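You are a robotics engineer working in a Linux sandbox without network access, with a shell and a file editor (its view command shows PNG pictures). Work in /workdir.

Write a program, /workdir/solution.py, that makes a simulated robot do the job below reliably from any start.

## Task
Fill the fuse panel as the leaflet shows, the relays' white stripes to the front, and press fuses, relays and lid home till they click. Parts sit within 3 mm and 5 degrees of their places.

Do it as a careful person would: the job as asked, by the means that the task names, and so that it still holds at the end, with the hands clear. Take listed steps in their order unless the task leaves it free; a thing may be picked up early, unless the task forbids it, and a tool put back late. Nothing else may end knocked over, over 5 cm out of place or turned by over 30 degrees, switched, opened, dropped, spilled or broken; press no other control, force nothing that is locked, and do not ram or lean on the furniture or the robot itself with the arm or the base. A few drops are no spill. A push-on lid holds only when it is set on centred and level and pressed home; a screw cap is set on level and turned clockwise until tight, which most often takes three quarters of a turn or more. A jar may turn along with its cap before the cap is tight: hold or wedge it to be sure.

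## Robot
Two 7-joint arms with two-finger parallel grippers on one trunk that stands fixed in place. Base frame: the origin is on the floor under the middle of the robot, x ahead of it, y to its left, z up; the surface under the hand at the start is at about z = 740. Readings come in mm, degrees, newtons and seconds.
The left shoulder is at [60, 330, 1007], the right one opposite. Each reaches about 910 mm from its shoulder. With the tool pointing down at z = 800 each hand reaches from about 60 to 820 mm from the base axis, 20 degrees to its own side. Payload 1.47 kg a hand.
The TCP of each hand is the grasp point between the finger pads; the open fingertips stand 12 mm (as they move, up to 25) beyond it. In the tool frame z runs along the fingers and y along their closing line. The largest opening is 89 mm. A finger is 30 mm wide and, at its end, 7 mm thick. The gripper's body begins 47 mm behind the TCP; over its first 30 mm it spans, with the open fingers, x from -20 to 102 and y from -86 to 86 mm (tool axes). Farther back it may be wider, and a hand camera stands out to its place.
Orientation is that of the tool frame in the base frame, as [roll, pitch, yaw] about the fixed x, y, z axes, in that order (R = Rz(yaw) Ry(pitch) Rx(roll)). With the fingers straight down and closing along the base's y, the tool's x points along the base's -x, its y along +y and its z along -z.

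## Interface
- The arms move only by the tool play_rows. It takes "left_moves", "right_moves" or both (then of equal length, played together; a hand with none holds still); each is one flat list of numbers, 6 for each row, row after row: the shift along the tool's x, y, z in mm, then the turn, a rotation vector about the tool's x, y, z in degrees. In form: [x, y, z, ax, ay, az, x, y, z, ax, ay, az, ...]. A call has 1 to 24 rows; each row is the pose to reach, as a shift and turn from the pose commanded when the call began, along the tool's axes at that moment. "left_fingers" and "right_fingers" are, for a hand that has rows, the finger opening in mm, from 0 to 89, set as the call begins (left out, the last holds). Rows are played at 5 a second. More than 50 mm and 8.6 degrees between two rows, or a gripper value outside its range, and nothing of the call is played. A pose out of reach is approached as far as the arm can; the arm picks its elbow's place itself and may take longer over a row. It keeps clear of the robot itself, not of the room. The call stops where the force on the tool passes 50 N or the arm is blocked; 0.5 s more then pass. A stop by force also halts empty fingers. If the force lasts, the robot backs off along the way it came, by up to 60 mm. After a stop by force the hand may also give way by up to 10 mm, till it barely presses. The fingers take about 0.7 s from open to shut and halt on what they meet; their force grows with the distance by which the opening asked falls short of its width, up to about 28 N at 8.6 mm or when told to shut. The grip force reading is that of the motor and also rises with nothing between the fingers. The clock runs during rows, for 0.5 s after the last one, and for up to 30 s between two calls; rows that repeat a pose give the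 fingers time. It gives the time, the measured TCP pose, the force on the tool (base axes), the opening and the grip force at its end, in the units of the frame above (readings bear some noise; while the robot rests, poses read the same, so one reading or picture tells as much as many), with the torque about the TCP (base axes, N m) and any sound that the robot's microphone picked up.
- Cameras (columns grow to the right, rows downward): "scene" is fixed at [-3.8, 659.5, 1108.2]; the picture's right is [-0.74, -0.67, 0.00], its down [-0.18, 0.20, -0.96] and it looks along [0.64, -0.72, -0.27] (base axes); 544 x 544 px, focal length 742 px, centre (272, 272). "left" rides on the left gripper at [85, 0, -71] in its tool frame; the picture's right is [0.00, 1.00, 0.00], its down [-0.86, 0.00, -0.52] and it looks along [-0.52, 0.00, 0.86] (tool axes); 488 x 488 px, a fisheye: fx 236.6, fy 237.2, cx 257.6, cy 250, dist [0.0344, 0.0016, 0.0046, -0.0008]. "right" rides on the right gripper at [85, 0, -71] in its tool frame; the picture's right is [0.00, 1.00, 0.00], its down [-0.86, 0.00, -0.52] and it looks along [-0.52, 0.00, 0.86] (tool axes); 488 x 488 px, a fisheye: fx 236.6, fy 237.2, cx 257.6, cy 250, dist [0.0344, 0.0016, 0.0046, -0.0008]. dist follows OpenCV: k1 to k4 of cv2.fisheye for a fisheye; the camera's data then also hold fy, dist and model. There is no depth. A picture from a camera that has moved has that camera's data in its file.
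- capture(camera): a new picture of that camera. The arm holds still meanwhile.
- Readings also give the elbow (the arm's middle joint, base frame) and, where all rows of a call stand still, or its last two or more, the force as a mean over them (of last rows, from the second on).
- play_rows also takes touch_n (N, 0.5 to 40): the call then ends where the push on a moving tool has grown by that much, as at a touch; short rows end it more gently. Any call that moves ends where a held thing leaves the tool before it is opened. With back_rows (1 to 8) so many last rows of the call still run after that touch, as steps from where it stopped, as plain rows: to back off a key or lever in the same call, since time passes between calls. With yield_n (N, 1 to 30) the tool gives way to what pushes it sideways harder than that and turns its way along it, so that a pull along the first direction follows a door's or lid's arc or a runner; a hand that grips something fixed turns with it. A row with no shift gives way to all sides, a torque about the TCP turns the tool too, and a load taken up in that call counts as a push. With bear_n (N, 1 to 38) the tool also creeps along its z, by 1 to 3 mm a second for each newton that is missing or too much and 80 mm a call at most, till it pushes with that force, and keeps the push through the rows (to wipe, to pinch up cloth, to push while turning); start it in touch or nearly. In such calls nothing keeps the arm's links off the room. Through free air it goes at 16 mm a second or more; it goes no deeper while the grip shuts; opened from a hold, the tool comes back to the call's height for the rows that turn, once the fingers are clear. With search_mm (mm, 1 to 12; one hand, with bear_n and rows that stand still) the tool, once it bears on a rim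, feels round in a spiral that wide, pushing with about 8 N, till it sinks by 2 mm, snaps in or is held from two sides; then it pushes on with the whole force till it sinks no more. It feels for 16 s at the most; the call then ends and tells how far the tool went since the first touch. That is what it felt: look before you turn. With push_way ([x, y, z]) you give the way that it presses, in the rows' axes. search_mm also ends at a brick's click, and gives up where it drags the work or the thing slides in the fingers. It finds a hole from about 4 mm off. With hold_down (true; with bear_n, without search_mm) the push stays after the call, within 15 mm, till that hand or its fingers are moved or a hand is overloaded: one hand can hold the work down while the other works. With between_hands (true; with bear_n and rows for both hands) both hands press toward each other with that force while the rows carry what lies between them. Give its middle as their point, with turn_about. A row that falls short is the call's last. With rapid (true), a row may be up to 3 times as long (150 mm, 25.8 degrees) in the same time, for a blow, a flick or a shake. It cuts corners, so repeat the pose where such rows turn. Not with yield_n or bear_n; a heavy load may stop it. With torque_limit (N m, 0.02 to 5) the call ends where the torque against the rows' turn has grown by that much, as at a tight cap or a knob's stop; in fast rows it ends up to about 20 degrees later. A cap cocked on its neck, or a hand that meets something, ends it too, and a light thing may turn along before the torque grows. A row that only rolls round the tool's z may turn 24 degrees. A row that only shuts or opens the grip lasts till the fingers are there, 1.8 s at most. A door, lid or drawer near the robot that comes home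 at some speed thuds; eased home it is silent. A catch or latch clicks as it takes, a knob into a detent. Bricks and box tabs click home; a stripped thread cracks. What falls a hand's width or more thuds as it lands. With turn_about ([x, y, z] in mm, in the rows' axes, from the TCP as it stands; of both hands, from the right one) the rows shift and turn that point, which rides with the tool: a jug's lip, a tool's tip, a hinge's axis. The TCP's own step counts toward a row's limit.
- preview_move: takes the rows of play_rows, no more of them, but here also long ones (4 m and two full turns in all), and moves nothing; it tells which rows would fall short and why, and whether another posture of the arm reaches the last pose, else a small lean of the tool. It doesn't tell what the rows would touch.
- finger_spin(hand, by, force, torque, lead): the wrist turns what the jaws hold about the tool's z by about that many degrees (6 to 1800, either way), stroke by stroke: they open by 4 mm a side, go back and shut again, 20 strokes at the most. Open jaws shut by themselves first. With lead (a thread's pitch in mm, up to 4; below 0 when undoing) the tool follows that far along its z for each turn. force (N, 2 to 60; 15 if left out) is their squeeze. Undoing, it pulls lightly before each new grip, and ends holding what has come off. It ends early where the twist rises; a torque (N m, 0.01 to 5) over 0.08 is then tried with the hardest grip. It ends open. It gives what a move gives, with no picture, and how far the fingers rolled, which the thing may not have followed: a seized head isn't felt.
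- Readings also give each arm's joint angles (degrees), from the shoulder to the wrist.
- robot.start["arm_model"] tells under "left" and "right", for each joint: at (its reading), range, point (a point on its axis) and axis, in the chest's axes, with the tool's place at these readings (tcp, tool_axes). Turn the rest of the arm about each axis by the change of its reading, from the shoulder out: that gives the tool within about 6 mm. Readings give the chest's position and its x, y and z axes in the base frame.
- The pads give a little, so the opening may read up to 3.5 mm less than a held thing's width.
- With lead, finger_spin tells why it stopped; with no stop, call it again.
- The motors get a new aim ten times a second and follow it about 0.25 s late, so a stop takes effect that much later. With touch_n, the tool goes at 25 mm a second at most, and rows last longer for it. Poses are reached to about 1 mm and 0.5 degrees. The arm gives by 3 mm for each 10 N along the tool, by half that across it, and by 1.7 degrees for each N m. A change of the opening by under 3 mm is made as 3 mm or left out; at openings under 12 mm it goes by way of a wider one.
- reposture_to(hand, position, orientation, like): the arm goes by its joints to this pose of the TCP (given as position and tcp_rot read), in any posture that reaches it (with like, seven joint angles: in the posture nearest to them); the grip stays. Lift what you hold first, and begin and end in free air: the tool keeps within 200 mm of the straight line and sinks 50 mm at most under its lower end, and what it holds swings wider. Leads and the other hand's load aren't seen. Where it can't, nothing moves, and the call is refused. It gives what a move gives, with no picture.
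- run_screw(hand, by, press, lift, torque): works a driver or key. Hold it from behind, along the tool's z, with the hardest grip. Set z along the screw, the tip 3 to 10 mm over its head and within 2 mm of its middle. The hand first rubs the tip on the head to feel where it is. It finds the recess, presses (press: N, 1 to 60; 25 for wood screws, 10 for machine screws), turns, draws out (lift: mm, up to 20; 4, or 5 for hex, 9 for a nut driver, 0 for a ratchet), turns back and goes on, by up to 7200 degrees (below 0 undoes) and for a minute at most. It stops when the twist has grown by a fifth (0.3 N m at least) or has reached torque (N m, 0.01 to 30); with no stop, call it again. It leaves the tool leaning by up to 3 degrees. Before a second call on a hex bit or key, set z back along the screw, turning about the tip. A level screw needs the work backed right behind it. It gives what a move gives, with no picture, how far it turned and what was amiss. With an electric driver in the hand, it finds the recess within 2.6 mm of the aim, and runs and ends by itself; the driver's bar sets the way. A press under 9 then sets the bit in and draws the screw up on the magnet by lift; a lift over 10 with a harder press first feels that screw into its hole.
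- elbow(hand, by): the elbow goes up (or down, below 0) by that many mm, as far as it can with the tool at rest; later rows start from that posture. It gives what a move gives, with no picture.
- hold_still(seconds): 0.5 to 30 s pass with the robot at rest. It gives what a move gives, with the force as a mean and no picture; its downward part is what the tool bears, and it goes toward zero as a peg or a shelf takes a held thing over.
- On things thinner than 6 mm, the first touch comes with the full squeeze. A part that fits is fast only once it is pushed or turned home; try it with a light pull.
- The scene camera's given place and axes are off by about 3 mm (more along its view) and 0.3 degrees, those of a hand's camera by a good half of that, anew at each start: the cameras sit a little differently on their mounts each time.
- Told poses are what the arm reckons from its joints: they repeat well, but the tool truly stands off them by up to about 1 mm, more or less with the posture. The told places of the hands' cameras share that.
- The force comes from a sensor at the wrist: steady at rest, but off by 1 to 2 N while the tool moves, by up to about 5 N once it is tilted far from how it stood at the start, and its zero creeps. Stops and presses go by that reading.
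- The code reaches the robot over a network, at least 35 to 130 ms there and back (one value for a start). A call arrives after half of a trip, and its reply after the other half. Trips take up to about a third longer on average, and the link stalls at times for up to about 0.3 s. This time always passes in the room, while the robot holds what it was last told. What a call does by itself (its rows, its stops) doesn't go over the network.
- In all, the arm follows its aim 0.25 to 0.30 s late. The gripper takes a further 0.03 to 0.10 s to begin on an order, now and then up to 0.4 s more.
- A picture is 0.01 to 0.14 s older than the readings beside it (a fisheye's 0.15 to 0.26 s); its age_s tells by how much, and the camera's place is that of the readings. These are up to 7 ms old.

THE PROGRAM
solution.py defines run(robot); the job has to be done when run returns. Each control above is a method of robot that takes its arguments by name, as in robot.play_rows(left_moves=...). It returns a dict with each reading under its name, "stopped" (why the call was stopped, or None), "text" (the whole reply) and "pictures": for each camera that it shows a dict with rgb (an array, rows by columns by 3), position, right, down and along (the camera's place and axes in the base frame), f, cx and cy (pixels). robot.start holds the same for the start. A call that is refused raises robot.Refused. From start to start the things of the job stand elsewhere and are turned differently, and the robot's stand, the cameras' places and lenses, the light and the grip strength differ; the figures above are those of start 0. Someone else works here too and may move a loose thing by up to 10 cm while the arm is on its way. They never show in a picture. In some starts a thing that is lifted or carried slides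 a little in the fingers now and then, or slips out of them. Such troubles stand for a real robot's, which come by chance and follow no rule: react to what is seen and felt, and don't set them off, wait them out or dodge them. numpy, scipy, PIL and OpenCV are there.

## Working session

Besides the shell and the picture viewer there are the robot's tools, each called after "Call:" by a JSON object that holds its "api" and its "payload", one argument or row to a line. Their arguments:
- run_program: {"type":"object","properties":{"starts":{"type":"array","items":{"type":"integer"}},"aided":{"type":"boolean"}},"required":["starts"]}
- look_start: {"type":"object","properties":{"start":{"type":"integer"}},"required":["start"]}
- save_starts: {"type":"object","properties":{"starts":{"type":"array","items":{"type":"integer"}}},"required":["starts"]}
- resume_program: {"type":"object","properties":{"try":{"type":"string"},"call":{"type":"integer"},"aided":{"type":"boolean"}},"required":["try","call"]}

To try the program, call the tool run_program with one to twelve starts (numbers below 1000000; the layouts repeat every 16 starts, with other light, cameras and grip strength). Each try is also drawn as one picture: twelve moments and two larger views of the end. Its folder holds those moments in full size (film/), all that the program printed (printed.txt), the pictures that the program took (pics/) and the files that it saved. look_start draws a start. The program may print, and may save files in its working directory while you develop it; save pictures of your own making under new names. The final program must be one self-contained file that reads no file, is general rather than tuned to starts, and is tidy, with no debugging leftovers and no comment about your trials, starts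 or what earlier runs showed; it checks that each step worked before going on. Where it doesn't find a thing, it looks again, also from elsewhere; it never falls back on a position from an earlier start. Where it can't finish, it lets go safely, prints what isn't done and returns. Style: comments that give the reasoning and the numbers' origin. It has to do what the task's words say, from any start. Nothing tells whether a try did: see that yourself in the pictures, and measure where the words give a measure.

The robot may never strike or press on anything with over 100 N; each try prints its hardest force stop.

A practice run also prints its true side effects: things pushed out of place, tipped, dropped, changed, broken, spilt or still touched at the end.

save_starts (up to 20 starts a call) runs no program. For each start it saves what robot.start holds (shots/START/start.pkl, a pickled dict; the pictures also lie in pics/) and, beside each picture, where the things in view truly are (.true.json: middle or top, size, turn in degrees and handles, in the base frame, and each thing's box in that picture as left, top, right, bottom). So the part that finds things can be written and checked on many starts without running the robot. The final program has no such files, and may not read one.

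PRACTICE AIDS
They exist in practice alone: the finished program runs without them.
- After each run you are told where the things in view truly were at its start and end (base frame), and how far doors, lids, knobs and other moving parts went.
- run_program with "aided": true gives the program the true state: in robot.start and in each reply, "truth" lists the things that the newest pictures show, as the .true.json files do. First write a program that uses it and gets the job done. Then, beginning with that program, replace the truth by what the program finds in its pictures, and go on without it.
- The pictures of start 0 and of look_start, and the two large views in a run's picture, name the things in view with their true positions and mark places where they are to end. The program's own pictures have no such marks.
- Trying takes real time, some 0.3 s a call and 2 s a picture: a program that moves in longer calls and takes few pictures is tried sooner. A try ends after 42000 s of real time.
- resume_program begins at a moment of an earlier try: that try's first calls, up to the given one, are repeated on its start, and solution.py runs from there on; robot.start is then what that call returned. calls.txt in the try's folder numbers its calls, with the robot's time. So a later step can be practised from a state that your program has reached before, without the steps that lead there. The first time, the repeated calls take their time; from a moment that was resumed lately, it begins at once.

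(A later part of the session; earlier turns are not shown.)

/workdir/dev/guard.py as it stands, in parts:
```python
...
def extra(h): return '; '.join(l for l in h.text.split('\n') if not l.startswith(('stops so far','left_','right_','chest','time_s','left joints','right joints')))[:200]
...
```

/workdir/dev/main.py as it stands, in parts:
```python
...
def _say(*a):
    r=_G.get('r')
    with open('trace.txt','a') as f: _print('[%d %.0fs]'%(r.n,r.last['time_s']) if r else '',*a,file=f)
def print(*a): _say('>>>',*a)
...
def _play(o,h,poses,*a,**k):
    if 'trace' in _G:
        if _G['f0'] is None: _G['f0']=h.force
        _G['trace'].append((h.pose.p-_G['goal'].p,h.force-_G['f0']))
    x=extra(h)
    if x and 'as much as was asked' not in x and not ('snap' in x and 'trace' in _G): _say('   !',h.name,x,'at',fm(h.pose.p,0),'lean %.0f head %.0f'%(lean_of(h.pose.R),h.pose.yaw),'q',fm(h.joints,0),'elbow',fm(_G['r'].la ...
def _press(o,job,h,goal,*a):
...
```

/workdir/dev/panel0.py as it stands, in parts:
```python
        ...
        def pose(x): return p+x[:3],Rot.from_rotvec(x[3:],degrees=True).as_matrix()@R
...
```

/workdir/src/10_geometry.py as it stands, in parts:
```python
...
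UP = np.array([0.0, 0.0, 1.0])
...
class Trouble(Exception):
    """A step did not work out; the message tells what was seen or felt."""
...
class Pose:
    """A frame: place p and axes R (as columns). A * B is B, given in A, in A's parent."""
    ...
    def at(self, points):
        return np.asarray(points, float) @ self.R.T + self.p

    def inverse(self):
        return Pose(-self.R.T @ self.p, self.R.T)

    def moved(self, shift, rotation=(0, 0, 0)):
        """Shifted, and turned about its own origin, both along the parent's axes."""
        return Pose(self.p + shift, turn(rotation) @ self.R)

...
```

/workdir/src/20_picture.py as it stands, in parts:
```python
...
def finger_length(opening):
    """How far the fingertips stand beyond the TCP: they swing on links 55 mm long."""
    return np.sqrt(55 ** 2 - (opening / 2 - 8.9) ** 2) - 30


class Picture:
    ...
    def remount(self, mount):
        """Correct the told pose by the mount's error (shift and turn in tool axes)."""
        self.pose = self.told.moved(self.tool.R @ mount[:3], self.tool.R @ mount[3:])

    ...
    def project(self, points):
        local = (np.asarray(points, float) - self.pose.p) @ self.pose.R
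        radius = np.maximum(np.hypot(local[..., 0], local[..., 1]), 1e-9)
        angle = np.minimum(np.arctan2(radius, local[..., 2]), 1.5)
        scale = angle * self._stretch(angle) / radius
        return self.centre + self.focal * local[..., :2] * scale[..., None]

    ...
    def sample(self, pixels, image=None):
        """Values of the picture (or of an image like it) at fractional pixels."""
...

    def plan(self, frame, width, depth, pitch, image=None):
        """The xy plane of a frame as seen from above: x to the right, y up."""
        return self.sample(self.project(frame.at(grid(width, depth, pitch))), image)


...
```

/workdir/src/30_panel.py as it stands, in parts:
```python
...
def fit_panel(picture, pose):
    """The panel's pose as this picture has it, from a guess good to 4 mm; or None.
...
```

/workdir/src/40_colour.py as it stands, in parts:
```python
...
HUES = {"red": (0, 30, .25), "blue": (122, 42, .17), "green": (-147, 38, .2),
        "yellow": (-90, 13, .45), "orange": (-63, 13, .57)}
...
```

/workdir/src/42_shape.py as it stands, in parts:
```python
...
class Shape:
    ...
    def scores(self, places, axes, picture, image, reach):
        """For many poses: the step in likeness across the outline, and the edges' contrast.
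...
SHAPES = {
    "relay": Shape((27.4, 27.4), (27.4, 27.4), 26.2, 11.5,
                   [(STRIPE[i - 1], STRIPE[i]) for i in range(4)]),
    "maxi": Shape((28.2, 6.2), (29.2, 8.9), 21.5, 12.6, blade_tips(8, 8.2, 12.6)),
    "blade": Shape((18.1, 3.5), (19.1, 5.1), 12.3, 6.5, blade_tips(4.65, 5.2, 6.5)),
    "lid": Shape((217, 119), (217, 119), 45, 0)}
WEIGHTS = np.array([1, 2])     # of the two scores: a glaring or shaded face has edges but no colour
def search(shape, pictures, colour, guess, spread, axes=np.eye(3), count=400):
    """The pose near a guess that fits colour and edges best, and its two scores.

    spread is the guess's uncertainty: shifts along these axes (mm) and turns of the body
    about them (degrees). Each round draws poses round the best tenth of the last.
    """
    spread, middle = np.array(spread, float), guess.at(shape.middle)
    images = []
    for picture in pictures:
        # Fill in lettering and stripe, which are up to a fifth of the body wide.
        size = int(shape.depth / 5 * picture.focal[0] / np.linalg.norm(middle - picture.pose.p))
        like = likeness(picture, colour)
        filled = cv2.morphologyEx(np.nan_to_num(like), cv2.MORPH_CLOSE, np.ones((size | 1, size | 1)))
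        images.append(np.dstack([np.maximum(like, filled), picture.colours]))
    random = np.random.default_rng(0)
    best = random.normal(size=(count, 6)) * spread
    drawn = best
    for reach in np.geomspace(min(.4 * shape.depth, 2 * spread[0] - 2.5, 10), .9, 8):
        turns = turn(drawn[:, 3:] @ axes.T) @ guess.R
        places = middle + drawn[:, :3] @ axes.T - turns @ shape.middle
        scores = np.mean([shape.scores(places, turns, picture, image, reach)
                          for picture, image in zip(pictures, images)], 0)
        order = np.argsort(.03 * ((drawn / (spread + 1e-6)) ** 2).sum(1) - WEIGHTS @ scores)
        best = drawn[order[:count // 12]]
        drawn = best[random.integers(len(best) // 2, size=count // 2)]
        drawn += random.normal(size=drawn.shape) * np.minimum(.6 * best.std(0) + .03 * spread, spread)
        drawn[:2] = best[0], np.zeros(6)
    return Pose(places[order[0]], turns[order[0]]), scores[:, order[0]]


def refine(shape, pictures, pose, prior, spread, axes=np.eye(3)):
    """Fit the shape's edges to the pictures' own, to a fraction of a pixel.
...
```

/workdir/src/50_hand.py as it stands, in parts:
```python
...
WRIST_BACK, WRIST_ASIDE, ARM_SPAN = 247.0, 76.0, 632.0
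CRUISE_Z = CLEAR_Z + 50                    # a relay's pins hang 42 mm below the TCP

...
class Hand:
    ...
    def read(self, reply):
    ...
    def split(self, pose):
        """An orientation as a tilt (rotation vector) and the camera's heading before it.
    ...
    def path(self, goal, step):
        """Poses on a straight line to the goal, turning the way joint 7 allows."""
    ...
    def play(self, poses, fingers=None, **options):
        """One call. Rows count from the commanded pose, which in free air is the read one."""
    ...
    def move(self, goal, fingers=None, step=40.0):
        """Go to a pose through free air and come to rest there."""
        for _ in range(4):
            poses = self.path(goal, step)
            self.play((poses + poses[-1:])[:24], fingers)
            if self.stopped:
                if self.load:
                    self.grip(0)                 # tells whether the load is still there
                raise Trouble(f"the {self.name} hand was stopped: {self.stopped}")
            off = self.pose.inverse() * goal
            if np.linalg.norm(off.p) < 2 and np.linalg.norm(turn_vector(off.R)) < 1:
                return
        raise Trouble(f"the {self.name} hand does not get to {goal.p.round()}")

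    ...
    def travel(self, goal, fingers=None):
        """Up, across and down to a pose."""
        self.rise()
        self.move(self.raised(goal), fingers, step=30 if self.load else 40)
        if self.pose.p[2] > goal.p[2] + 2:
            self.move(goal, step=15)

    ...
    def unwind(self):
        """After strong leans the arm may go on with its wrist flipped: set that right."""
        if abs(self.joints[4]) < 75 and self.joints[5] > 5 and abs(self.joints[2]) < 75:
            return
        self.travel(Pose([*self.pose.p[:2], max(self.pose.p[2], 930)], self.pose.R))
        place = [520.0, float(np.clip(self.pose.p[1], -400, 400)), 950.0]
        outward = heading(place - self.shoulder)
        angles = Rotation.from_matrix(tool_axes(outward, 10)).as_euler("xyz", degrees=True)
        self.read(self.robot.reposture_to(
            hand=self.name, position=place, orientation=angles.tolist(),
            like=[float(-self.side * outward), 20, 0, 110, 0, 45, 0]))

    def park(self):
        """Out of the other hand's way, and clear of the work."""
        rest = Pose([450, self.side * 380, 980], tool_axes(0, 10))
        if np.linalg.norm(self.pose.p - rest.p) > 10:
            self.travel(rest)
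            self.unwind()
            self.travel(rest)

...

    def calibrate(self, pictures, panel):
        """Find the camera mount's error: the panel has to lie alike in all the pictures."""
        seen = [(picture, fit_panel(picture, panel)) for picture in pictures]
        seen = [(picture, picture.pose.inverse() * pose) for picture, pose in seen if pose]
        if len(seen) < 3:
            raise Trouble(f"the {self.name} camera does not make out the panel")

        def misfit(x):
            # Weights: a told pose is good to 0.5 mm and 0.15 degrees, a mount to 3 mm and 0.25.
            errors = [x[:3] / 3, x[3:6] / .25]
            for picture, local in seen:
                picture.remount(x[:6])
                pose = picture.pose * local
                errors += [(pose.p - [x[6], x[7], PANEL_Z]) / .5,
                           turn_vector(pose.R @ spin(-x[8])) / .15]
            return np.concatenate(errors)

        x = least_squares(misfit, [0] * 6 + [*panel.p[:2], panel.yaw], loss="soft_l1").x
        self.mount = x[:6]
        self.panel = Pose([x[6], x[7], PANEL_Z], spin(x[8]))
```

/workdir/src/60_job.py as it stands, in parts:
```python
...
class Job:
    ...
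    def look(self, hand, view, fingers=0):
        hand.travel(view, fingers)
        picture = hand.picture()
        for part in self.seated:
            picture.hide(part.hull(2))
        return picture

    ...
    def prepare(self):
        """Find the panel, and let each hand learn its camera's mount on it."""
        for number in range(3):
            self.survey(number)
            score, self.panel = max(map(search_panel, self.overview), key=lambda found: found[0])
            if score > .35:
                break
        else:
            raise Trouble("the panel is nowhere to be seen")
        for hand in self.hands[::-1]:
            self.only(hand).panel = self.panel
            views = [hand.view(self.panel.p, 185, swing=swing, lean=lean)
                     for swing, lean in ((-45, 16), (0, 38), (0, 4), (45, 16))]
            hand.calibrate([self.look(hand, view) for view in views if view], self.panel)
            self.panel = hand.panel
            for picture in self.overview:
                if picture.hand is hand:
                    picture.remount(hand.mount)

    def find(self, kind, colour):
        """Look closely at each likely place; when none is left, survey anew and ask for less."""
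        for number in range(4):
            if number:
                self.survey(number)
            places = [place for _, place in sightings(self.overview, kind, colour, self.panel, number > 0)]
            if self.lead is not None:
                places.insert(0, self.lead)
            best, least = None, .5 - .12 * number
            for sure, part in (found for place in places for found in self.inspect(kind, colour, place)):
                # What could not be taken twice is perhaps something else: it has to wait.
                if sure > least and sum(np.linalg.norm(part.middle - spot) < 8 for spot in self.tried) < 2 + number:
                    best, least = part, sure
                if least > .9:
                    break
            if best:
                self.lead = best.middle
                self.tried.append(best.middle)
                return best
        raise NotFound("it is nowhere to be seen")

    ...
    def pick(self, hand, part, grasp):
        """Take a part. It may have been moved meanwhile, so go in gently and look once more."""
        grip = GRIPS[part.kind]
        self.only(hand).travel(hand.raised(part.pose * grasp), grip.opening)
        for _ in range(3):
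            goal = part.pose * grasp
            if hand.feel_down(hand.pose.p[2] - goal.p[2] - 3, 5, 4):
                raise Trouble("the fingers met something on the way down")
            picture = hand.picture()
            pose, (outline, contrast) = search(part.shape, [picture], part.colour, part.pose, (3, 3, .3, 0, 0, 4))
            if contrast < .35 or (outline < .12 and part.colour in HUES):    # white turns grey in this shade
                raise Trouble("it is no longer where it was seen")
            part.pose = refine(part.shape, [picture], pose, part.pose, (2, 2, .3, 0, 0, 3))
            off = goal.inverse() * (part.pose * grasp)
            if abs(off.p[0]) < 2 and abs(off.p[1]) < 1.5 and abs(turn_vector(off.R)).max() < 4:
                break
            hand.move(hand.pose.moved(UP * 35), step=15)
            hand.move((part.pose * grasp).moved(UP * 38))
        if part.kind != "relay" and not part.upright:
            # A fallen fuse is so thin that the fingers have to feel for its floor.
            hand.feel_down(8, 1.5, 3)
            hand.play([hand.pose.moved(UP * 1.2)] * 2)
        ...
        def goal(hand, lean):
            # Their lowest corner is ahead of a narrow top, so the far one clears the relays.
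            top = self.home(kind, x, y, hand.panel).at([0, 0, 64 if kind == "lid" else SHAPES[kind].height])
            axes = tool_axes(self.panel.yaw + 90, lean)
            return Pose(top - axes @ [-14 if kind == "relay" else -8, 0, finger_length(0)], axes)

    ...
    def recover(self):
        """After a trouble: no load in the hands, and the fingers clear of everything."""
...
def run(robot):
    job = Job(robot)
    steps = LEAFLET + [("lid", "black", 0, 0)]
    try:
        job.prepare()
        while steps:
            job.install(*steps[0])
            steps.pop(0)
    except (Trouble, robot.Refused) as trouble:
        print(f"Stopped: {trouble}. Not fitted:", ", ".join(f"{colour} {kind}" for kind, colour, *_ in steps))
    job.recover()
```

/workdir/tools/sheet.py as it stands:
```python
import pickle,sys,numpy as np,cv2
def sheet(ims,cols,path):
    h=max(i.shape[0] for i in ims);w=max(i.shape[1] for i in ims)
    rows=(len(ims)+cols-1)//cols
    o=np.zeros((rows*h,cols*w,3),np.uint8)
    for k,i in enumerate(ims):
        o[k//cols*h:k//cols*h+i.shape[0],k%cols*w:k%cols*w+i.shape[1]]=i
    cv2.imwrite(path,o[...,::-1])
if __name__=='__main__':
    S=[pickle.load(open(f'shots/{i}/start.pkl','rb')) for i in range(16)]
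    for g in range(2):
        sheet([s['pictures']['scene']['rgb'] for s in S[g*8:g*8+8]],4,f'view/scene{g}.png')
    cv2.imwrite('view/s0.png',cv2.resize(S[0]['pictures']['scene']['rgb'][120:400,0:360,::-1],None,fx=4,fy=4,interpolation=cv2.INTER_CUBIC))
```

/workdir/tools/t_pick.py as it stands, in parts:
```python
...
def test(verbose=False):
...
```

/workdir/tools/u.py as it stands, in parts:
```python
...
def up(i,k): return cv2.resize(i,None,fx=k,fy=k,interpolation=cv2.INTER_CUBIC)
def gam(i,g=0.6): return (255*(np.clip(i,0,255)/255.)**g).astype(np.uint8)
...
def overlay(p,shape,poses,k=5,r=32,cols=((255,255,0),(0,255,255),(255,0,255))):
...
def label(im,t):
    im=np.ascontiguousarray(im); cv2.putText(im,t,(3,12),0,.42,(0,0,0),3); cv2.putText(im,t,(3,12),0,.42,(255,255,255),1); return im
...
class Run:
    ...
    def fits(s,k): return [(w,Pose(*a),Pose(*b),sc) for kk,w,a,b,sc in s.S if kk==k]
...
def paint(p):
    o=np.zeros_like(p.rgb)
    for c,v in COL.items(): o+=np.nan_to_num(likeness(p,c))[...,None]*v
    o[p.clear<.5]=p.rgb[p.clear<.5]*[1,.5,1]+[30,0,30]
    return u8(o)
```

View /workdir/view/m.png

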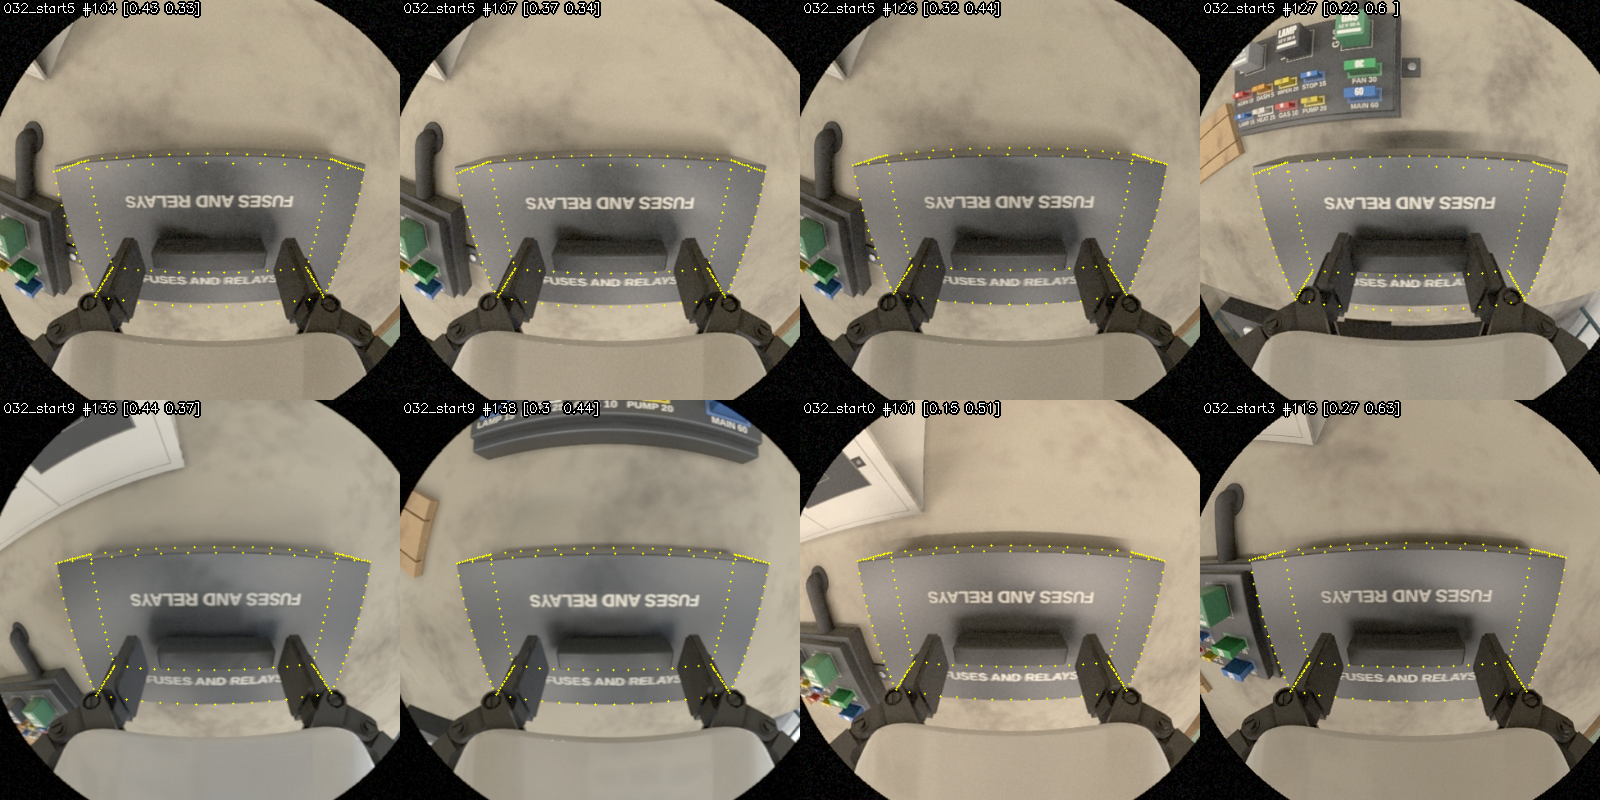

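```bash
cd /workdir && grep -h 'hardest' runs/032_start3/trace.txt | cut -c1-200 | head -5; grep -h 'hardest' runs/032_start9/trace.txt | cut -c1-200| head -5; cat runs/032_start3/printed.txt | head; sed -n 1,60p runs/032_start3/trace.txt | cut -c1-200
```

```text
[0 0s] survey 0
[24 36s] calib left -0.41 1.13 0.31 -0.02 -0.26 -0.16 690.0 -31.4 776.0 -90.01
[35 51s] calib right -1.79 2.66 3.72 0.03 -0.36 -0.03 690.5 -30.4 776.0 -90.07
[35 51s] ===== relay grey -66 30.3
[46 62s] examine [12, 13, 14] 528 -293 (2.1 1.6) sure 0.00 at 527.0 -290.9 758.6 yaw -108 tilt 0 | err 19.0 -58.9 -0.4 yaw -79.0 tilt 0
[57 72s] examine [15, 16, 17] 508 -229 (1.4 1.1) sure 0.75 at 509.4 -232.3 758.2 yaw -78 tilt 0 | err 1.4 -0.3 -0.8 yaw -79.0 tilt 0
[67 82s] examine [18, 19, 20] 510 -231 (1.5 1.3) sure 0.76 at 509.2 -232.4 758.0 yaw -78 tilt 0 | err 1.2 -0.4 -1.0 yaw -79.0 tilt 0
[78 94s] examine [21, 22, 23] 530 -295 (2.1 1.5) sure 0.00 at 527.4 -291.0 759.4 yaw -109 tilt 0 | err 19.4 -59.0 0.4 yaw -79.0 tilt 0
[89 106s] examine [24, 25, 26] 807 -90 (1.1 1.0) sure 0.00 at 813.1 -92.5 749.4 yaw -124 tilt 90 | err 305.1 139.5 -9.6 yaw -79.0 tilt 0
[101 118s] examine [27, 28, 29] 739 -134 (0.9 0.8) sure 0.00 at 732.7 -128.5 751.8 yaw 92 tilt 90 | err 224.7 103.5 -7.2 yaw -79.0 tilt 0
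[115 135s] examine [30, 31, 32] 688 81 (1.0 0.9) sure 0.00 at 692.6 81.4 751.5 yaw -180 tilt 90 | err 184.6 313.4 -7.5 yaw -79.0 tilt 0
[127 147s] examine [33, 34, 35] 640 66 (1.2 1.0) sure 0.00 at 642.3 59.5 751.8 yaw 178 tilt 90 | err 134.3 291.5 -7.2 yaw -79.0 tilt 0
[144 165s] examine [37, 38, 39] 503 -235 (1.4 1.2) sure 0.82 at 509.4 -232.7 758.8 yaw -78 tilt 0 | err 1.4 -0.7 -0.2 yaw -79.0 tilt 0
[155 176s] examine [40, 41, 42] 525 -297 (2.0 1.6) sure 0.00 at 527.3 -291.0 759.6 yaw -109 tilt 0 | err 19.3 -59.0 0.6 yaw -79.0 tilt 0
[161 186s] picked #43 right lean 16 head 12 (1.7) w 28.5 at 510.0 -232.9 759.0 yaw -78 tilt 0 | err 2.0 0.1 -28.0 yaw -78.0 tilt 1 q 19 6 -7 146 2 12 -1
[164 190s] measure #44 (2.2) tip moved -0.4 0.6 -0.1 turn 0.5 -0.8 -0.4 at 540.2 36.4 834.8 yaw -89 tilt 1 | err 1.2 -0.6 -0.2 yaw -89.0 tilt 2
[168 195s]   panel #45 ('-0.3 -0.3 -0.2', np.float64(0.03))
[194 216s] press CLICK xy 0.4 -0.5 | 8.8/2 7.9/4 7.5/6 7.1/7 6.9/8 5.8/10 5.0/15 4.2/19 0.1/19 3.8/22 side 4.1 drift 0.7 true 720 36 784 t0
[196 221s] ===== relay black 0 30.3
[207 232s] examine [46, 47, 48] 528 -290 (2.1 1.5) sure 1.00 at 527.2 -291.0 759.3 yaw -108 tilt 0 | err 1.2 -1.0 0.3 yaw -109.0 tilt 0
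[213 243s] picked #49 right lean 10 head -18 (2.7) w 28.1 at 526.1 -290.7 759.0 yaw -109 tilt 0 | err 0.1 0.3 -28.0 yaw -109.0 tilt 0 q 18 10 -12 137 -6 24 30
[216 248s] measure #50 (2.4) tip moved 0.1 0.8 1.2 turn -0.0 0.8 0.1 at 540.7 -30.1 835.2 yaw -90 tilt 1 | err 0.7 -1.1 -0.8 yaw -90.0 tilt 0
[219 251s]   panel #51 ('0.0 -0.7 0.2', np.float64(-0.01))
[244 271s] press CLICK xy -0.4 0.1 | 7.6/3 6.9/4 6.5/5 6.2/6 5.8/7 4.4/9 3.9/14 2.9/19 2.5/19 side 2.3 drift 0.8 true 720 -30 784 t1
[246 274s] ===== relay green 66 30.3
[260 291s] examine [52, 53, 54] 798 224 (1.0 0.9) sure 0.03 at 806.5 226.3 774.1 yaw -67 tilt 180 | err 246.5 395.3 15.1 yaw -84.0 tilt 0
[276 312s] examine [55, 56, 57] 560 -172 (2.3 1.9) sure 1.00 at 561.6 -169.8 759.1 yaw -83 tilt 0 | err 1.6 -0.8 0.1 yaw -84.0 tilt 0
[282 322s] picked #58 right lean 10 head 7 (2.9) w 28.5 at 561.8 -170.3 759.1 yaw -84 tilt 0 | err 1.8 -0.3 -27.9 yaw -83.0 tilt 2 q 25 18 -7 126 1 26 11
[285 325s] measure #59 (2.3) tip moved -0.4 0.6 0.4 turn 0.5 -0.2 -0.4 at 540.3 -97.1 835.2 yaw -90 tilt 0 | err 0.3 -0.1 -0.8 yaw -90.0 tilt 1
[288 329s]   panel #60 ('-0.2 -0.8 -1.3', np.float64(0.09))
[312 348s] press CLICK xy 0.1 -0.0 | 9.2/3 8.6/4 8.1/5 7.8/6 6.8/8 6.3/11 5.7/14 4.9/18 4.5/20 side 3.7 drift 0.7 true 720 -96 784 t1
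[314 351s] ===== maxi green 75 -11.5
[323 362s] examine [61, 62] 795 228 (2.5 1.6) sure 1.00 at 799.2 222.1 764.3 yaw -66 tilt 0 | err 1.2 -0.9 0.3 yaw -65.0 tilt 0
[330 374s] picked #63 left lean 22 head 23 (2.9) w 29.2 at 798.4 221.9 764.2 yaw -65 tilt 0 | err 0.4 -0.1 -27.8 yaw -66.0 tilt 0 q 18 53 -11 69 -7 41 41
[333 379s] measure #64 (2.9) tip moved -0.0 0.0 0.2 turn -0.0 -1.1 0.0 at 540.8 -105.3 831.9 yaw -90 tilt 1 | err -0.2 -0.3 -0.1 yaw -90.0 tilt 0
[336 382s]   panel #65 ('-0.2 0.3 -0.6', np.float64(0.02))
[361 402s] press CLICK xy 0.1 -0.0 | 11.2/2 11.2/4 9.0/2 8.0/5 7.8/6 5.3/7 4.8/11 4.0/14 1.0/15 3.4/17 side 2.8 drift 2.3 true 678 -105 781 t1
[363 405s] ===== maxi blue 75 -38.5
[370 413s] examine [66, 67] 770 283 (2.5 1.6) sure 1.00 at 774.4 276.8 764.1 yaw -66 tilt 0 | err 1.4 -1.2 0.1 yaw -65.0 tilt 0
[377 425s] picked #68 left lean 16 head 24 (3.1) w 29.2 at 773.6 276.8 764.0 yaw -65 tilt 0 | err -0.4 0.8 -28.0 yaw -66.0 tilt 0 q 12 49 -8 74 -3 44 33
[380 431s] measure #69 (2.8) tip moved 0.8 0.0 0.1 turn -0.0 0.0 0.0 at 540.5 -104.7 833.6 yaw -90 tilt 0 | err 0.5 0.3 -0.4 yaw -90.0 tilt 1
[383 434s]   panel #70 ('-0.4 -0.2 0.1', np.float64(-0.02))
[397 445s] press miss xy -0.1 -0.6 | 11.5/3 11.5/4 11.5/6 11.5/7 11.5/9 11.5/11 side 2.6 drift 0.5 true 650 -107 793 t1
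[410 456s] press miss xy -0.7 -0.8 | 11.5/3 11.5/4 11.6/6 11.6/8 11.6/8 11.6/11 side 1.6 drift 0.6 true 652 -107 793 t0
[423 466s] press miss xy -0.2 0.2 | 11.6/3 11.6/4 11.6/6 11.6/7 11.6/8 11.6/11 side 2.1 drift 0.3 true 648 -106 793 t1
[436 477s] press miss xy 0.8 -0.1 | 11.5/3 11.5/3 11.5/6 11.5/7 11.5/9 11.5/11 side 1.9 drift 0.9 true 651 -108 793 t0
[456 493s] press in xy 0.3 0.1 | 8.0/2 7.7/4 5.6/4 5.2/6 4.8/7 3.9/9 2.6/13 2.6/13 side 3.2 drift 0.4 true 651 -105 782 t1
[458 495s]   resists True
[460 499s] push_home
[480 520s] press CLICK xy 0.1 0.1 | 1.6/4 1.6/6 1.7/8 1.7/11 1.7/12 -0.0/12 side 2.2 drift 0.9 true 651 -105 780 t0
[481 522s] ===== blade red -83 -11.5
[489 531s] examine [71, 72] 491 194 (2.2 1.4) sure 1.00 at 489.8 200.3 756.6 yaw -69 tilt 0 | err 0.8 -1.7 -0.4 yaw -68.0 tilt 0
[496 543s] picked #73 left lean 10 head 21 (3.5) w 19.2 at 489.9 200.0 756.6 yaw -69 tilt 0 | err 0.9 0.0 -28.4 yaw -69.0 tilt 0 q 20 8 -2 139 -14 26 51
[499 547s] measure #74 (2.8) tip moved 0.5 0.2 0.2 turn -0.0 0.3 -0.0 at 541.7 52.0 833.3 yaw -90 tilt 0 | err 0.7 -0.0 -0.7 yaw -90.0 tilt 1
[502 550s]   panel #75 ('0.7 0.2 0.6', np.float64(-0.1))
[528 570s] press CLICK xy 0.0 -0.2 | 6.2/3 5.6/4 5.3/6 5.2/7 5.2/9 5.2/13 5.0/17 3.7/20 1.5/24 1.0/26 side 3.2 drift 1.4 true 678 53 779 t3
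[530 574s] ===== blade orange -49 -11.5
[537 580s] examine [76, 77] 507 154 (1.9 1.5) sure 1.00 at 507.2 157.2 756.0 yaw -68 tilt 0 | err 0.2 -1.8 -1.0 yaw -68.0 tilt 0
[554 604s] picked #80 left lean 10 head 22 (2.3 2.1 2.2) w 19.2 at 511.5 159.6 756.0 yaw -68 tilt 0 | err 4.5 2.6 -28.0 yaw -68.0 tilt 0 q 18 13 4 131 -16 29 58
[557 608s] measure #81 (2.8) tip moved -4.2 -0.0 -0.9 turn 0.1 0.8 -0.1 at 536.5 18.9 834.0 yaw -90 tilt 1 | err 0.5 -0.1 -1.0 yaw -90.0 tilt 0
```

```bash
cd /workdir && cat > /tmp/o.py <<'EOF'
exec(open('/workdir/tools/u.py').read())
R=Run('032_start3'); ims=[]; ims2=[]
for k in (78,79,80):
    p=R[k]; F=R.fits(k)
    ims.append(label(overlay(p,SHAPES['blade'],[F[0][1],F[0][2],F[1][2]],k=5,r=48),'#%d'%k))
    c=np.clip(p.project(F[0][1].at(SHAPES['blade'].middle)).round().astype(int),48,440)
    ims2.append(up(paint(p)[c[1]-48:c[1]+48,c[0]-48:c[0]+48],5))
cv2.imwrite('/workdir/view/m.png',np.vstack([np.hstack(ims),np.hstack(ims2)])[...,::-1])
EOF
python3 /tmp/o.py; grep -h 'picked' runs/032*/trace.txt | grep -c .; grep -h -A3 '===== blade orange' runs/032*/trace.txt | grep 'picked\|measure' | cut -c1-170
```

```text
70
[458 555s] picked #66 left lean 10 head 8 (2.8) w 19.1 at 528.6 181.8 756.9 yaw -82 tilt 0 | err -0.4 0.8 -28.1 yaw -82.0 tilt 0 q 41 15 -23 131 3 26 25
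[461 559s] measure #67 (2.6) tip moved 0.2 0.0 0.2 turn -0.0 -0.3 0.0 at 490.1 17.9 832.6 yaw -90 tilt 0 | err -0.9 -0.1 -0.4 yaw -90.0 tilt 0
[554 604s] picked #80 left lean 10 head 22 (2.3 2.1 2.2) w 19.2 at 511.5 159.6 756.0 yaw -68 tilt 0 | err 4.5 2.6 -28.0 yaw -68.0 tilt 0 q 18 13 4 131 -16 29 58
[557 608s] measure #81 (2.8) tip moved -4.2 -0.0 -0.9 turn 0.1 0.8 -0.1 at 536.5 18.9 834.0 yaw -90 tilt 1 | err 0.5 -0.1 -1.0 yaw -90.0 tilt 0
[613 747s] picked #69 left lean 10 head 15 (2.5) w 19.0 at 604.6 172.1 756.5 yaw -75 tilt 0 | err -1.4 -0.9 -28.5 yaw -75.0 tilt 0 q 45 29 -29 113 15 34 23
[616 751s] measure #70 (2.4) tip moved 0.5 0.0 0.2 turn -0.0 -0.6 0.0 at 541.5 18.1 833.6 yaw -90 tilt 1 | err 0.5 -0.9 -0.4 yaw -90.0 tilt 0
```

View /workdir/view/m.png

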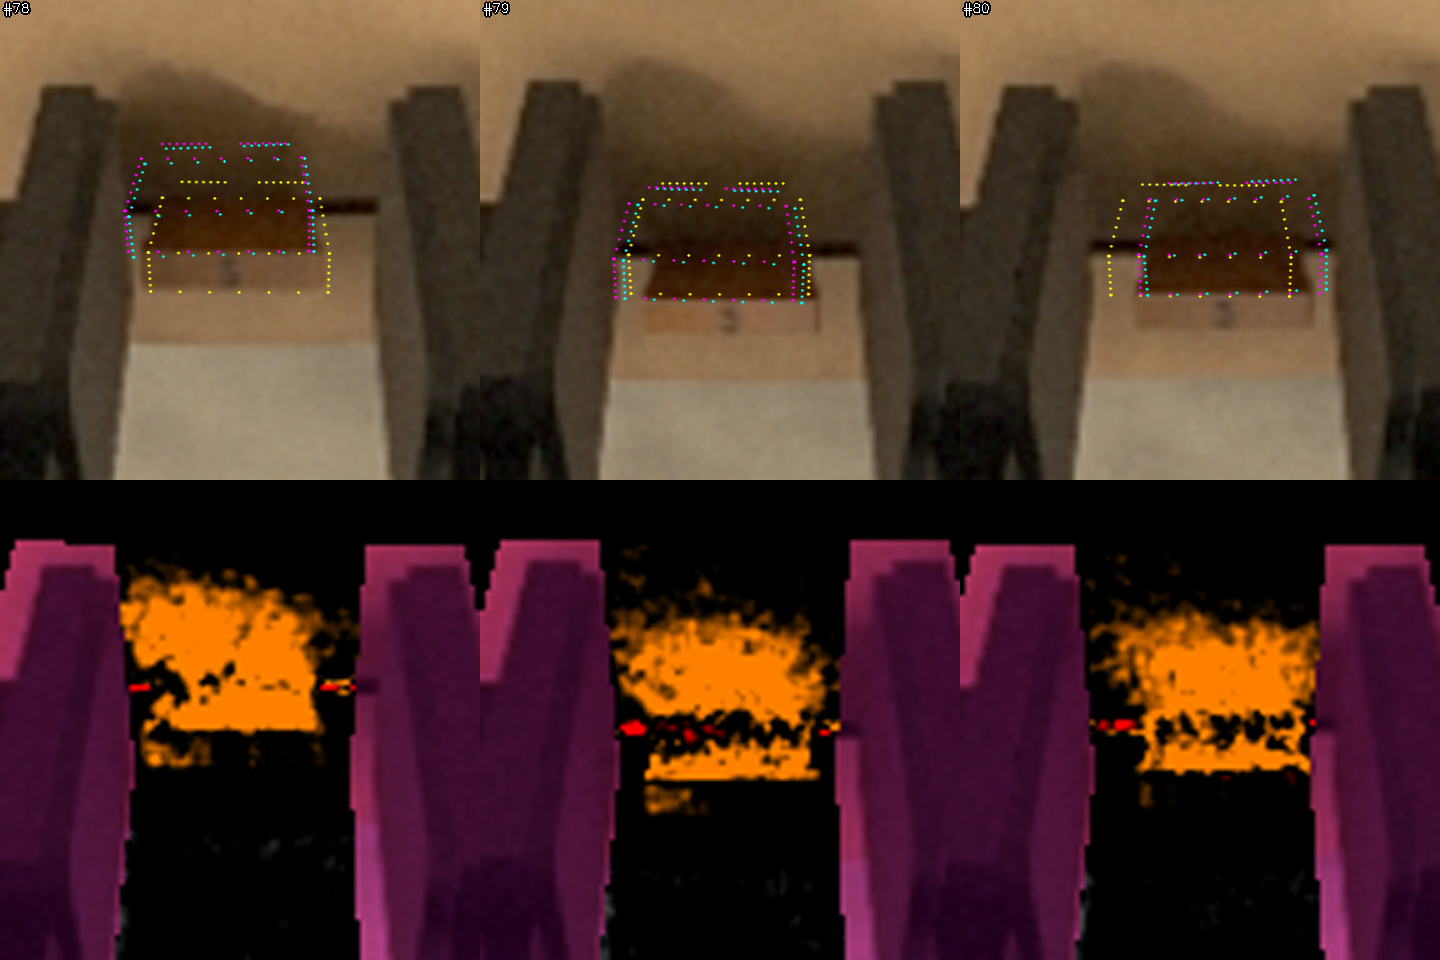

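```bash
cd /workdir && cat tools/t_pick.py; ls -d runs/02[6-9]* runs/03*; ls runs/*/P.pkl | wc -l
```

```text
exec(open('/workdir/tools/u.py').read())
import os
def truth(p,kind,colour,c):
    T=[t for t in p.e['truth'] or [] if (t['name'].startswith(colour+' '+kind) if kind!='lid' else 'lid' in t['name'])]
    return min(T,key=lambda t:np.linalg.norm(t['centre']-c)) if T else dict(centre=c*np.nan,tilt=None,yaw=0)
CASES=[]
for n in sys.argv[1:]:
    R=Run(n); last=-9
    for k in R.ks('pick'):
        first=k!=last+1; last=k
        if not first: continue
        kind,colour=R.E[k]['step'][:2]; p=R[k]; prior=R.fits(k)[0][1]; sh=SHAPES[kind]
        t=truth(p,kind,colour,prior.p); CASES.append((n[4:],k,p,kind,colour,prior,t))
def test(verbose=False):
    good=[];bad=[]; rng=np.random.default_rng(1)
    for n,k,p,kind,colour,prior,t in CASES:
        sh=SHAPES[kind]; cen=lambda q:q.at(UP*(sh.height-sh.pins)/2); e=lambda q:np.linalg.norm((cen(q)-t['centre'])[:2])
        pose,sc=search(sh,[p],colour,prior,(3,3,.3,0,0,4)); fin=refine(sh,[p],pose,prior,(2,2,.3,0,0,3))
        if e(prior)<5: good.append((e(fin),*sc,'%s#%d %s %s%s'%(n,k,colour,kind,'L' if prior.R[2,2]<.5 else '')))
        else: bad.append((*sc,'%s#%d %s'%(n,k,colour)))
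    print('median err %.1f'%np.median([g[0] for g in good]),'worst:',['%s %.1f (%.2f %.2f)'%(g[3],*g[:3]) for g in sorted(good)[::-1][:9]])
    print(' lowest edge:',['%s %.2f'%(g[3],g[2]) for g in sorted(good,key=lambda g:g[2])[:8]]); print(' false edge:',['%s %.2f'%(b[2],b[1]) for b in sorted(bad,key=lambda b:-b[1])[:8]])
src=open('/workdir/src/42_shape.py').read()
for a,b in eval(os.environ.get('V','[("","")]')):
    exec(src.replace(a,b) if a else src); print('--',b); test()
runs/026_start0
runs/027_start0
runs/028_start0
runs/029_start0
runs/029_start9
runs/030_start0
runs/030_start1
runs/030_start12
runs/030_start2
runs/031_start0
runs/031_start1
runs/031_start2
runs/031_start5
runs/031_start6
runs/032_start0
runs/032_start3
runs/032_start5
runs/032_start9
18
```

```bash
cd /workdir && python3 - <<'EOF'
s=open('src/42_shape.py').read()
s=s.replace("np.geomspace(min(.4 * shape.depth, 2 * spread[0] - 2.5, 10), .9, 8)","np.geomspace(np.clip(2 * spread[0] - 2.5, 1.5, min(.4 * shape.depth, 10)), .9, 8)")
open('src/42_shape.py','w').write(s)
s=open('tools/t_pick.py').read()
s=s.replace("def test(verbose=False):","def test(S1=(3,3,.3,0,0,4),S2=(2,2,.3,0,0,3)):").replace("prior,(3,3,.3,0,0,4)); fin=refine(sh,[p],pose,prior,(2,2,.3,0,0,3))","prior,S1); fin=refine(sh,[p],pose,prior,S2)")
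s=s[:s.index("src=open")]+"""for S1,S2 in eval(os.environ.get('V','[((3,3,.3,0,0,4),(2,2,.3,0,0,3))]')): print('--',S1,S2); test(S1,S2)
"""
open('tools/t_pick.py','w').write(s)
EOF
V='[((3,3,.3,0,0,4),(2,2,.3,0,0,3)),((1.5,1.5,.3,0,0,3),(1.5,1.5,.3,0,0,3)),((1,1,.3,0,0,2),(1,1,.3,0,0,2))]' python3 tools/t_pick.py 030_start0 030_start1 030_start12 030_start2 031_start0 031_start1 031_start2 031_start5 031_start6 032_start0 032_start3 032_start5 032_start9
```

```text
Traceback (most recent call last):
  File "/workdir/tools/t_pick.py", line 8, in <module>
    R=Run(n); last=-9
  File "<string>", line 37, in __init__
  File "<string>", line 31, in _all
FileNotFoundError: [Errno 2] No such file or directory: '/workdir/runs/031_start0/P.pkl'
```

```bash
cd /workdir && ls runs/031_start0 runs/031_start1; ls runs/*/P.pkl | tr '\n' ' '; V='[((3,3,.3,0,0,4),(2,2,.3,0,0,3)),((1.5,1.5,.3,0,0,3),(1.5,1.5,.3,0,0,3)),((1,1,.3,0,0,2),(1,1,.3,0,0,2))]' python3 tools/t_pick.py $(ls runs/03*/P.pkl | cut -d/ -f2)
```

```text
runs/031_start0:
L.pkl
calls.txt
film
film.png
pics
printed.txt
solution.py
trace.txt

runs/031_start1:
calls.txt
film
film.png
pics
printed.txt
solution.py
trace.txt
runs/004_start0/P.pkl runs/007_start0/P.pkl runs/008_start0/P.pkl runs/010_start0/P.pkl runs/011_start0/P.pkl runs/012_start0/P.pkl runs/013_start0/P.pkl runs/028_start0/P.pkl runs/029_start0/P.pkl runs/029_start9/P.pkl runs/030_start0/P.pkl runs/030_start1/P.pkl runs/030_start12/P.pkl runs/030_start2/P.pkl runs/032_start0/P.pkl runs/032_start3/P.pkl runs/032_start5/P.pkl runs/032_start9/P.pkl -- (3, 3, 0.3, 0, 0, 4) (2, 2, 0.3, 0, 0, 3)
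median err 1.2 worst: ['start2#59 blue maxiL 7.8 (0.16 0.58)', 'start2#62 blue maxiL 7.4 (0.19 0.53)', 'start2#182 blue maxiL 7.4 (0.18 0.56)', 'start2#87 blue maxiL 6.1 (0.17 0.59)', 'start3#78 orange blade 4.8 (0.49 0.91)', 'start5#104 black lid 4.8 (0.43 0.33)', 'start1#214 yellow blade 4.6 (0.50 1.20)', 'start5#107 black lid 4.1 (0.37 0.34)', 'start9#23 grey relayL 3.1 (0.32 0.38)']
 lowest edge: ['start5#104 black lid 0.33', 'start5#107 black lid 0.34', 'start9#135 black lid 0.37', 'start9#23 grey relayL 0.38', 'start9#17 grey relayL 0.43', 'start5#126 black lid 0.44', 'start9#138 black lid 0.44', 'start0#101 black lid 0.51']
 false edge: ['start1#394 yellow 1.11', 'start1#384 yellow 1.06', 'start1#336 yellow 0.99', 'start0#83 green 0.90', 'start1#51 green 0.90', 'start0#76 green 0.86', 'start12#155 white 0.84', 'start0#46 green 0.76']
-- (1.5, 1.5, 0.3, 0, 0, 3) (1.5, 1.5, 0.3, 0, 0, 3)
median err 1.2 worst: ['start2#62 blue maxiL 7.2 (0.17 0.57)', 'start2#182 blue maxiL 6.9 (0.17 0.57)', 'start2#87 blue maxiL 5.9 (0.16 0.59)', 'start1#214 yellow blade 4.6 (0.50 1.20)', 'start1#137 yellow blade 3.0 (0.61 1.19)', 'start9#23 grey relayL 2.9 (0.35 0.38)', 'start12#122 yellow blade 2.7 (0.74 1.21)', 'start0#141 orange bladeL 2.7 (0.31 1.15)', 'start2#54 blue maxiL 2.7 (0.85 1.12)']
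 lowest edge: ['start5#107 black lid 0.33', 'start2#59 blue maxiL 0.33', 'start5#104 black lid 0.35', 'start9#135 black lid 0.38', 'start9#23 grey relayL 0.38', 'start9#17 grey relayL 0.42', 'start5#126 black lid 0.44', 'start9#138 black lid 0.44']
 false edge: ['start1#394 yellow 1.09', 'start1#384 yellow 1.06', 'start1#336 yellow 0.98', 'start0#83 green 0.90', 'start1#51 green 0.87', 'start0#76 green 0.86', 'start0#46 green 0.77', 'start1#45 green 0.66']
-- (1, 1, 0.3, 0, 0, 2) (1, 1, 0.3, 0, 0, 2)
median err 1.1 worst: ['start2#62 blue maxiL 6.9 (0.17 0.54)', 'start2#87 blue maxiL 5.6 (0.16 0.56)', 'start1#214 yellow blade 4.6 (0.50 1.19)', 'start1#137 yellow blade 3.0 (0.60 1.19)', 'start2#54 blue maxiL 2.6 (0.86 1.12)', 'start0#141 orange bladeL 2.6 (0.30 1.15)', 'start3#100 white blade 2.6 (0.00 0.76)', 'start12#122 yellow blade 2.6 (0.73 1.21)', 'start5#89 white blade 2.5 (0.03 0.73)']
 lowest edge: ['start5#107 black lid 0.31', 'start2#182 blue maxiL 0.33', 'start2#59 blue maxiL 0.33', 'start5#104 black lid 0.35', 'start9#23 grey relayL 0.37', 'start9#135 black lid 0.38', 'start9#17 grey relayL 0.42', 'start9#138 black lid 0.44']
 false edge: ['start1#394 yellow 1.02', 'start1#336 yellow 0.98', 'start1#384 yellow 0.88', 'start0#46 green 0.77', 'start0#83 green 0.77', 'start1#45 green 0.66', 'start12#155 white 0.65', 'start0#41 green 0.65']
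```

```bash
cd /workdir && python3 - <<'EOF'
def sub(f,a,b):
    s=open(f).read(); assert s.count(a)==1,(f,a,s.count(a)); open(f,'w').write(s.replace(a,b))
sub('src/20_picture.py','''    def plan(self, frame''','''    def finger_column(self):
        """The column in which the middle of the shut fingers' ends shows: a dark bar, 12 mm wide."""
        pixels = self.project(self.tool.at([[(15, y, finger_length(0) - short) for short in range(1, 7)]
                                            for y in np.linspace(-9, 9, 91)]))
        slope = np.gradient(self.sample(pixels)[..., 1].mean(1))
        return pixels[[slope[:35].argmin(), 56 + slope[56:].argmax()], :, 0].mean()

    def plan(self, frame''')
sub('src/50_hand.py','''    def calibrate(self, pictures, panel):
        """Find the camera mount's error: the panel has to lie alike in all the pictures."""
        seen = [(picture, fit_panel(picture, panel)) for picture in pictures]
''','''    def calibrate(self, pictures, others, panel):
        """Find the camera mount's error: the panel has to lie alike in all these close pictures.

        And the fingers have to show where they are, for a load is centred between them.
        """
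        column = np.median([picture.finger_column() for picture in pictures + others])
        fingers = pictures[0].tool.at([15, 0, finger_length(0) - 3.5])
        seen = [(picture, fit_panel(picture, panel)) for picture in pictures]
''')
sub('src/50_hand.py','''            errors = [x[:3] / 3, x[3:6] / .25]
''','''            pictures[0].remount(x[:6])
            errors = [x[:3] / 3, x[3:6] / .25, [(pictures[0].project(fingers)[0] - column) / .1]]
''')
sub('src/60_job.py','''            hand.calibrate([self.look(hand, view) for view in views if view], self.panel)
            self.panel = hand.panel
            for picture in self.overview:
                if picture.hand is hand:
                    picture.remount(hand.mount)
''','''            own = [picture for picture in self.overview if picture.hand is hand]
            hand.calibrate([self.look(hand, view) for view in views if view], own, self.panel)
            self.panel = hand.panel
            for picture in own:
                picture.remount(hand.mount)
''')
sub('src/60_job.py','if least > .9:','if least > .7:')
sub('src/60_job.py','''            pose, (outline, contrast) = search(part.shape, [picture], part.colour, part.pose, (3, 3, .3, 0, 0, 4))
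            if contrast < .35 or (outline < .12 and part.colour in HUES):    # white turns grey in this shade
                raise Trouble("it is no longer where it was seen")
            part.pose = refine(part.shape, [picture], pose, part.pose, (2, 2, .3, 0, 0, 3))
''','''            pose, scores = search(part.shape, [picture], part.colour, part.pose, SEEN)
            # White turns grey in the hand's shade, so it shows by its edges alone.
            if WEIGHTS @ scores < .75 or (scores[0] < .12 and part.colour in HUES):
                raise Trouble("it is no longer where it was seen")
            part.pose = refine(part.shape, [picture], pose, part.pose, SEEN)
''')
sub('src/48_grips.py','''LEANS = ''','''SEEN = (1.5, 1.5, .3, 0, 0, 3)             # the same for a resting part, as examine tells it
LEANS = ''')
sub('src/50_hand.py','''        for _ in range(4):
            poses = self.path(goal, step)''','''        for _ in range(5):
            poses = self.path(goal, step)''')
sub('src/50_hand.py','''            off = self.pose.inverse() * goal
            if np.linalg.norm(off.p) < 2''','''            if abs(self.joints[0]) > SHOULDER_OVER and min(self.pose.p[2], goal.p[2]) > CRUISE_Z - 5:
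                self.unwind()
            off = self.pose.inverse() * goal
            if np.linalg.norm(off.p) < 2''')
sub('src/50_hand.py','''        """After strong leans the arm may go on with its wrist flipped: set that right."""
        if abs(self.joints[4]) < 75 and self.joints[5] > 5 and abs(self.joints[2]) < 75:
            return
        self.travel(Pose([*self.pose.p[:2], max(self.pose.p[2], 930)], self.pose.R))
''','''        """The arm may go on with its wrist or its shoulder flipped over: set that right."""
        if (abs(self.joints[[0, 2, 4]]) < [SHOULDER_OVER, 75, 75]).all() and self.joints[5] > 5:
            return
        self.play(self.path(self.pose.moved(UP * max(0, 930 - self.pose.p[2])), 20))
''')
sub('src/50_hand.py','''CRUISE_Z = ''','''SHOULDER_OVER = 125.0                      # joint 1 stays under 100 unless the upper arm has flipped
CRUISE_Z = ''')
sub('src/60_job.py','''    job.recover()''','''    job.recover()
    for hand in job.hands:
        hand.park()
''')
sub('dev/main.py','''    x=extra(h)
''','''    x=extra(h); st=[l for l in h.text.split('\\n') if l.startswith('stops so far')]
    if st and st[0].split('hardest')[-1]!=_G.get('stops') and 'hardest' in st[0]: _G['stops']=st[0].split('hardest')[-1]; _say('   #',st[0][:150],[f.name for f in traceback.extract_stack()][-7:-2])
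''')
EOF
grep -rh 'stops so far' runs/02*/printed.txt runs/01*/printed.txt 2>/dev/null | sort | uniq -c | sort -rn | head -5
cat > /tmp/cal.py <<'EOF'
exec(open('/workdir/tools/u.py').read())
class H: name='x'
for n in sys.argv[1:]:
    R=Run(n)
    for hand in ('left','right'):
        ks=[k for k,e in enumerate(R.E) if e['hand']==hand and not e['step']]; P=[R[k] for k in ks]; h=H()
        pn=Pose(*[e for e in R.E if e['step']][0]['panel'])
        Hand.calibrate(h,P[2:],P[:2],pn); print(n,hand,h.mount,h.panel.p,'%.2f'%h.panel.yaw)
EOF
python3 /tmp/cal.py 032_start0 032_start3 032_start5 032_start9
```

```text
      1 [387 480s]    ! left stops so far: 1, the hardest at 50 N q -5 -23 -2 140 0 53 -8
      1 [385 475s]    ! left stops so far: 1, the hardest at 50 N q 123 32 -137 139 28 58 -30
      1 [384 474s]    ! left stops so far: 1, the hardest at 50 N q 123 32 -137 139 28 58 -30
      1 [383 471s]    ! left stops so far: 1, the hardest at 50 N q 51 54 -47 69 37 67 7
      1 [382 470s]    ! left stops so far: 1, the hardest at 50 N q 52 54 -47 71 37 66 7
032_start0 left [-1.    0.41  2.86 -0.03 -0.21  0.08] [639.2  -30.31 776.  ] -90.10
032_start0 right [ 0.72 -0.91 -0.61  0.03 -0.2   0.12] [639.35 -30.66 776.  ] -90.32
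032_start3 left [-0.37  0.69  0.32 -0.06 -0.26 -0.1 ] [690.17 -31.12 776.  ] -90.07
032_start3 right [-1.8   2.14  3.71 -0.01 -0.36  0.02] [690.35 -30.02 776.  ] -90.13
032_start5 left [-0.74  1.91 -0.94 -0.03 -0.06  0.02] [689.57 -31.14 776.  ] -89.88
032_start5 right [ 1.95  1.63  3.61  0.16 -0.43  0.05] [691.03 -30.41 776.  ] -90.12
032_start9 left [ 0.51  0.82 -0.64  0.   -0.11 -0.28] [ 689.59 -130.03  776.  ] -89.77
032_start9 right [-0.63 -0.31  3.32  0.03 -0.07 -0.07] [ 690.82 -130.72  776.  ] -89.85
```

```bash
cd /workdir && cat > /tmp/fc2.py <<'EOF'
exec(open('/workdir/tools/u.py').read())
rows=[]
for n,hand in (('032_start5','left'),('032_start9','left'),('032_start3','left'),('032_start5','right')):
    R=Run(n); ks=[k for k,e in enumerate(R.E) if e['hand']==hand and not e['step']]; ims=[]
    for k in ks:
        p=R[k]; tip=finger_length(0); c0=p.project(p.tool.at([[15,0,tip-3.5],[15,1,tip-3.5]]))[:,0]
        mid=(p.finger_column()-c0[0])/(c0[1]-c0[0])
        ys=np.arange(-12,12.01,.1)
        im=label(gam(p.sample(p.project(p.tool.at(np.array([[[15,y,tip-z] for y in ys] for z in np.arange(-6,14,.1)]))))),'%.2f'%mid)
        for s in (-6.1,0,6.1): cv2.line(im,(int(120+10*(mid+s)),20),(int(120+10*(mid+s)),75),(255,255,0))
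        ims.append(im)
    rows.append(np.hstack(ims))
cv2.imwrite('/workdir/view/m.png',np.vstack(rows)[...,::-1])
EOF
python3 /tmp/fc2.py
```

```text
(no output)
```

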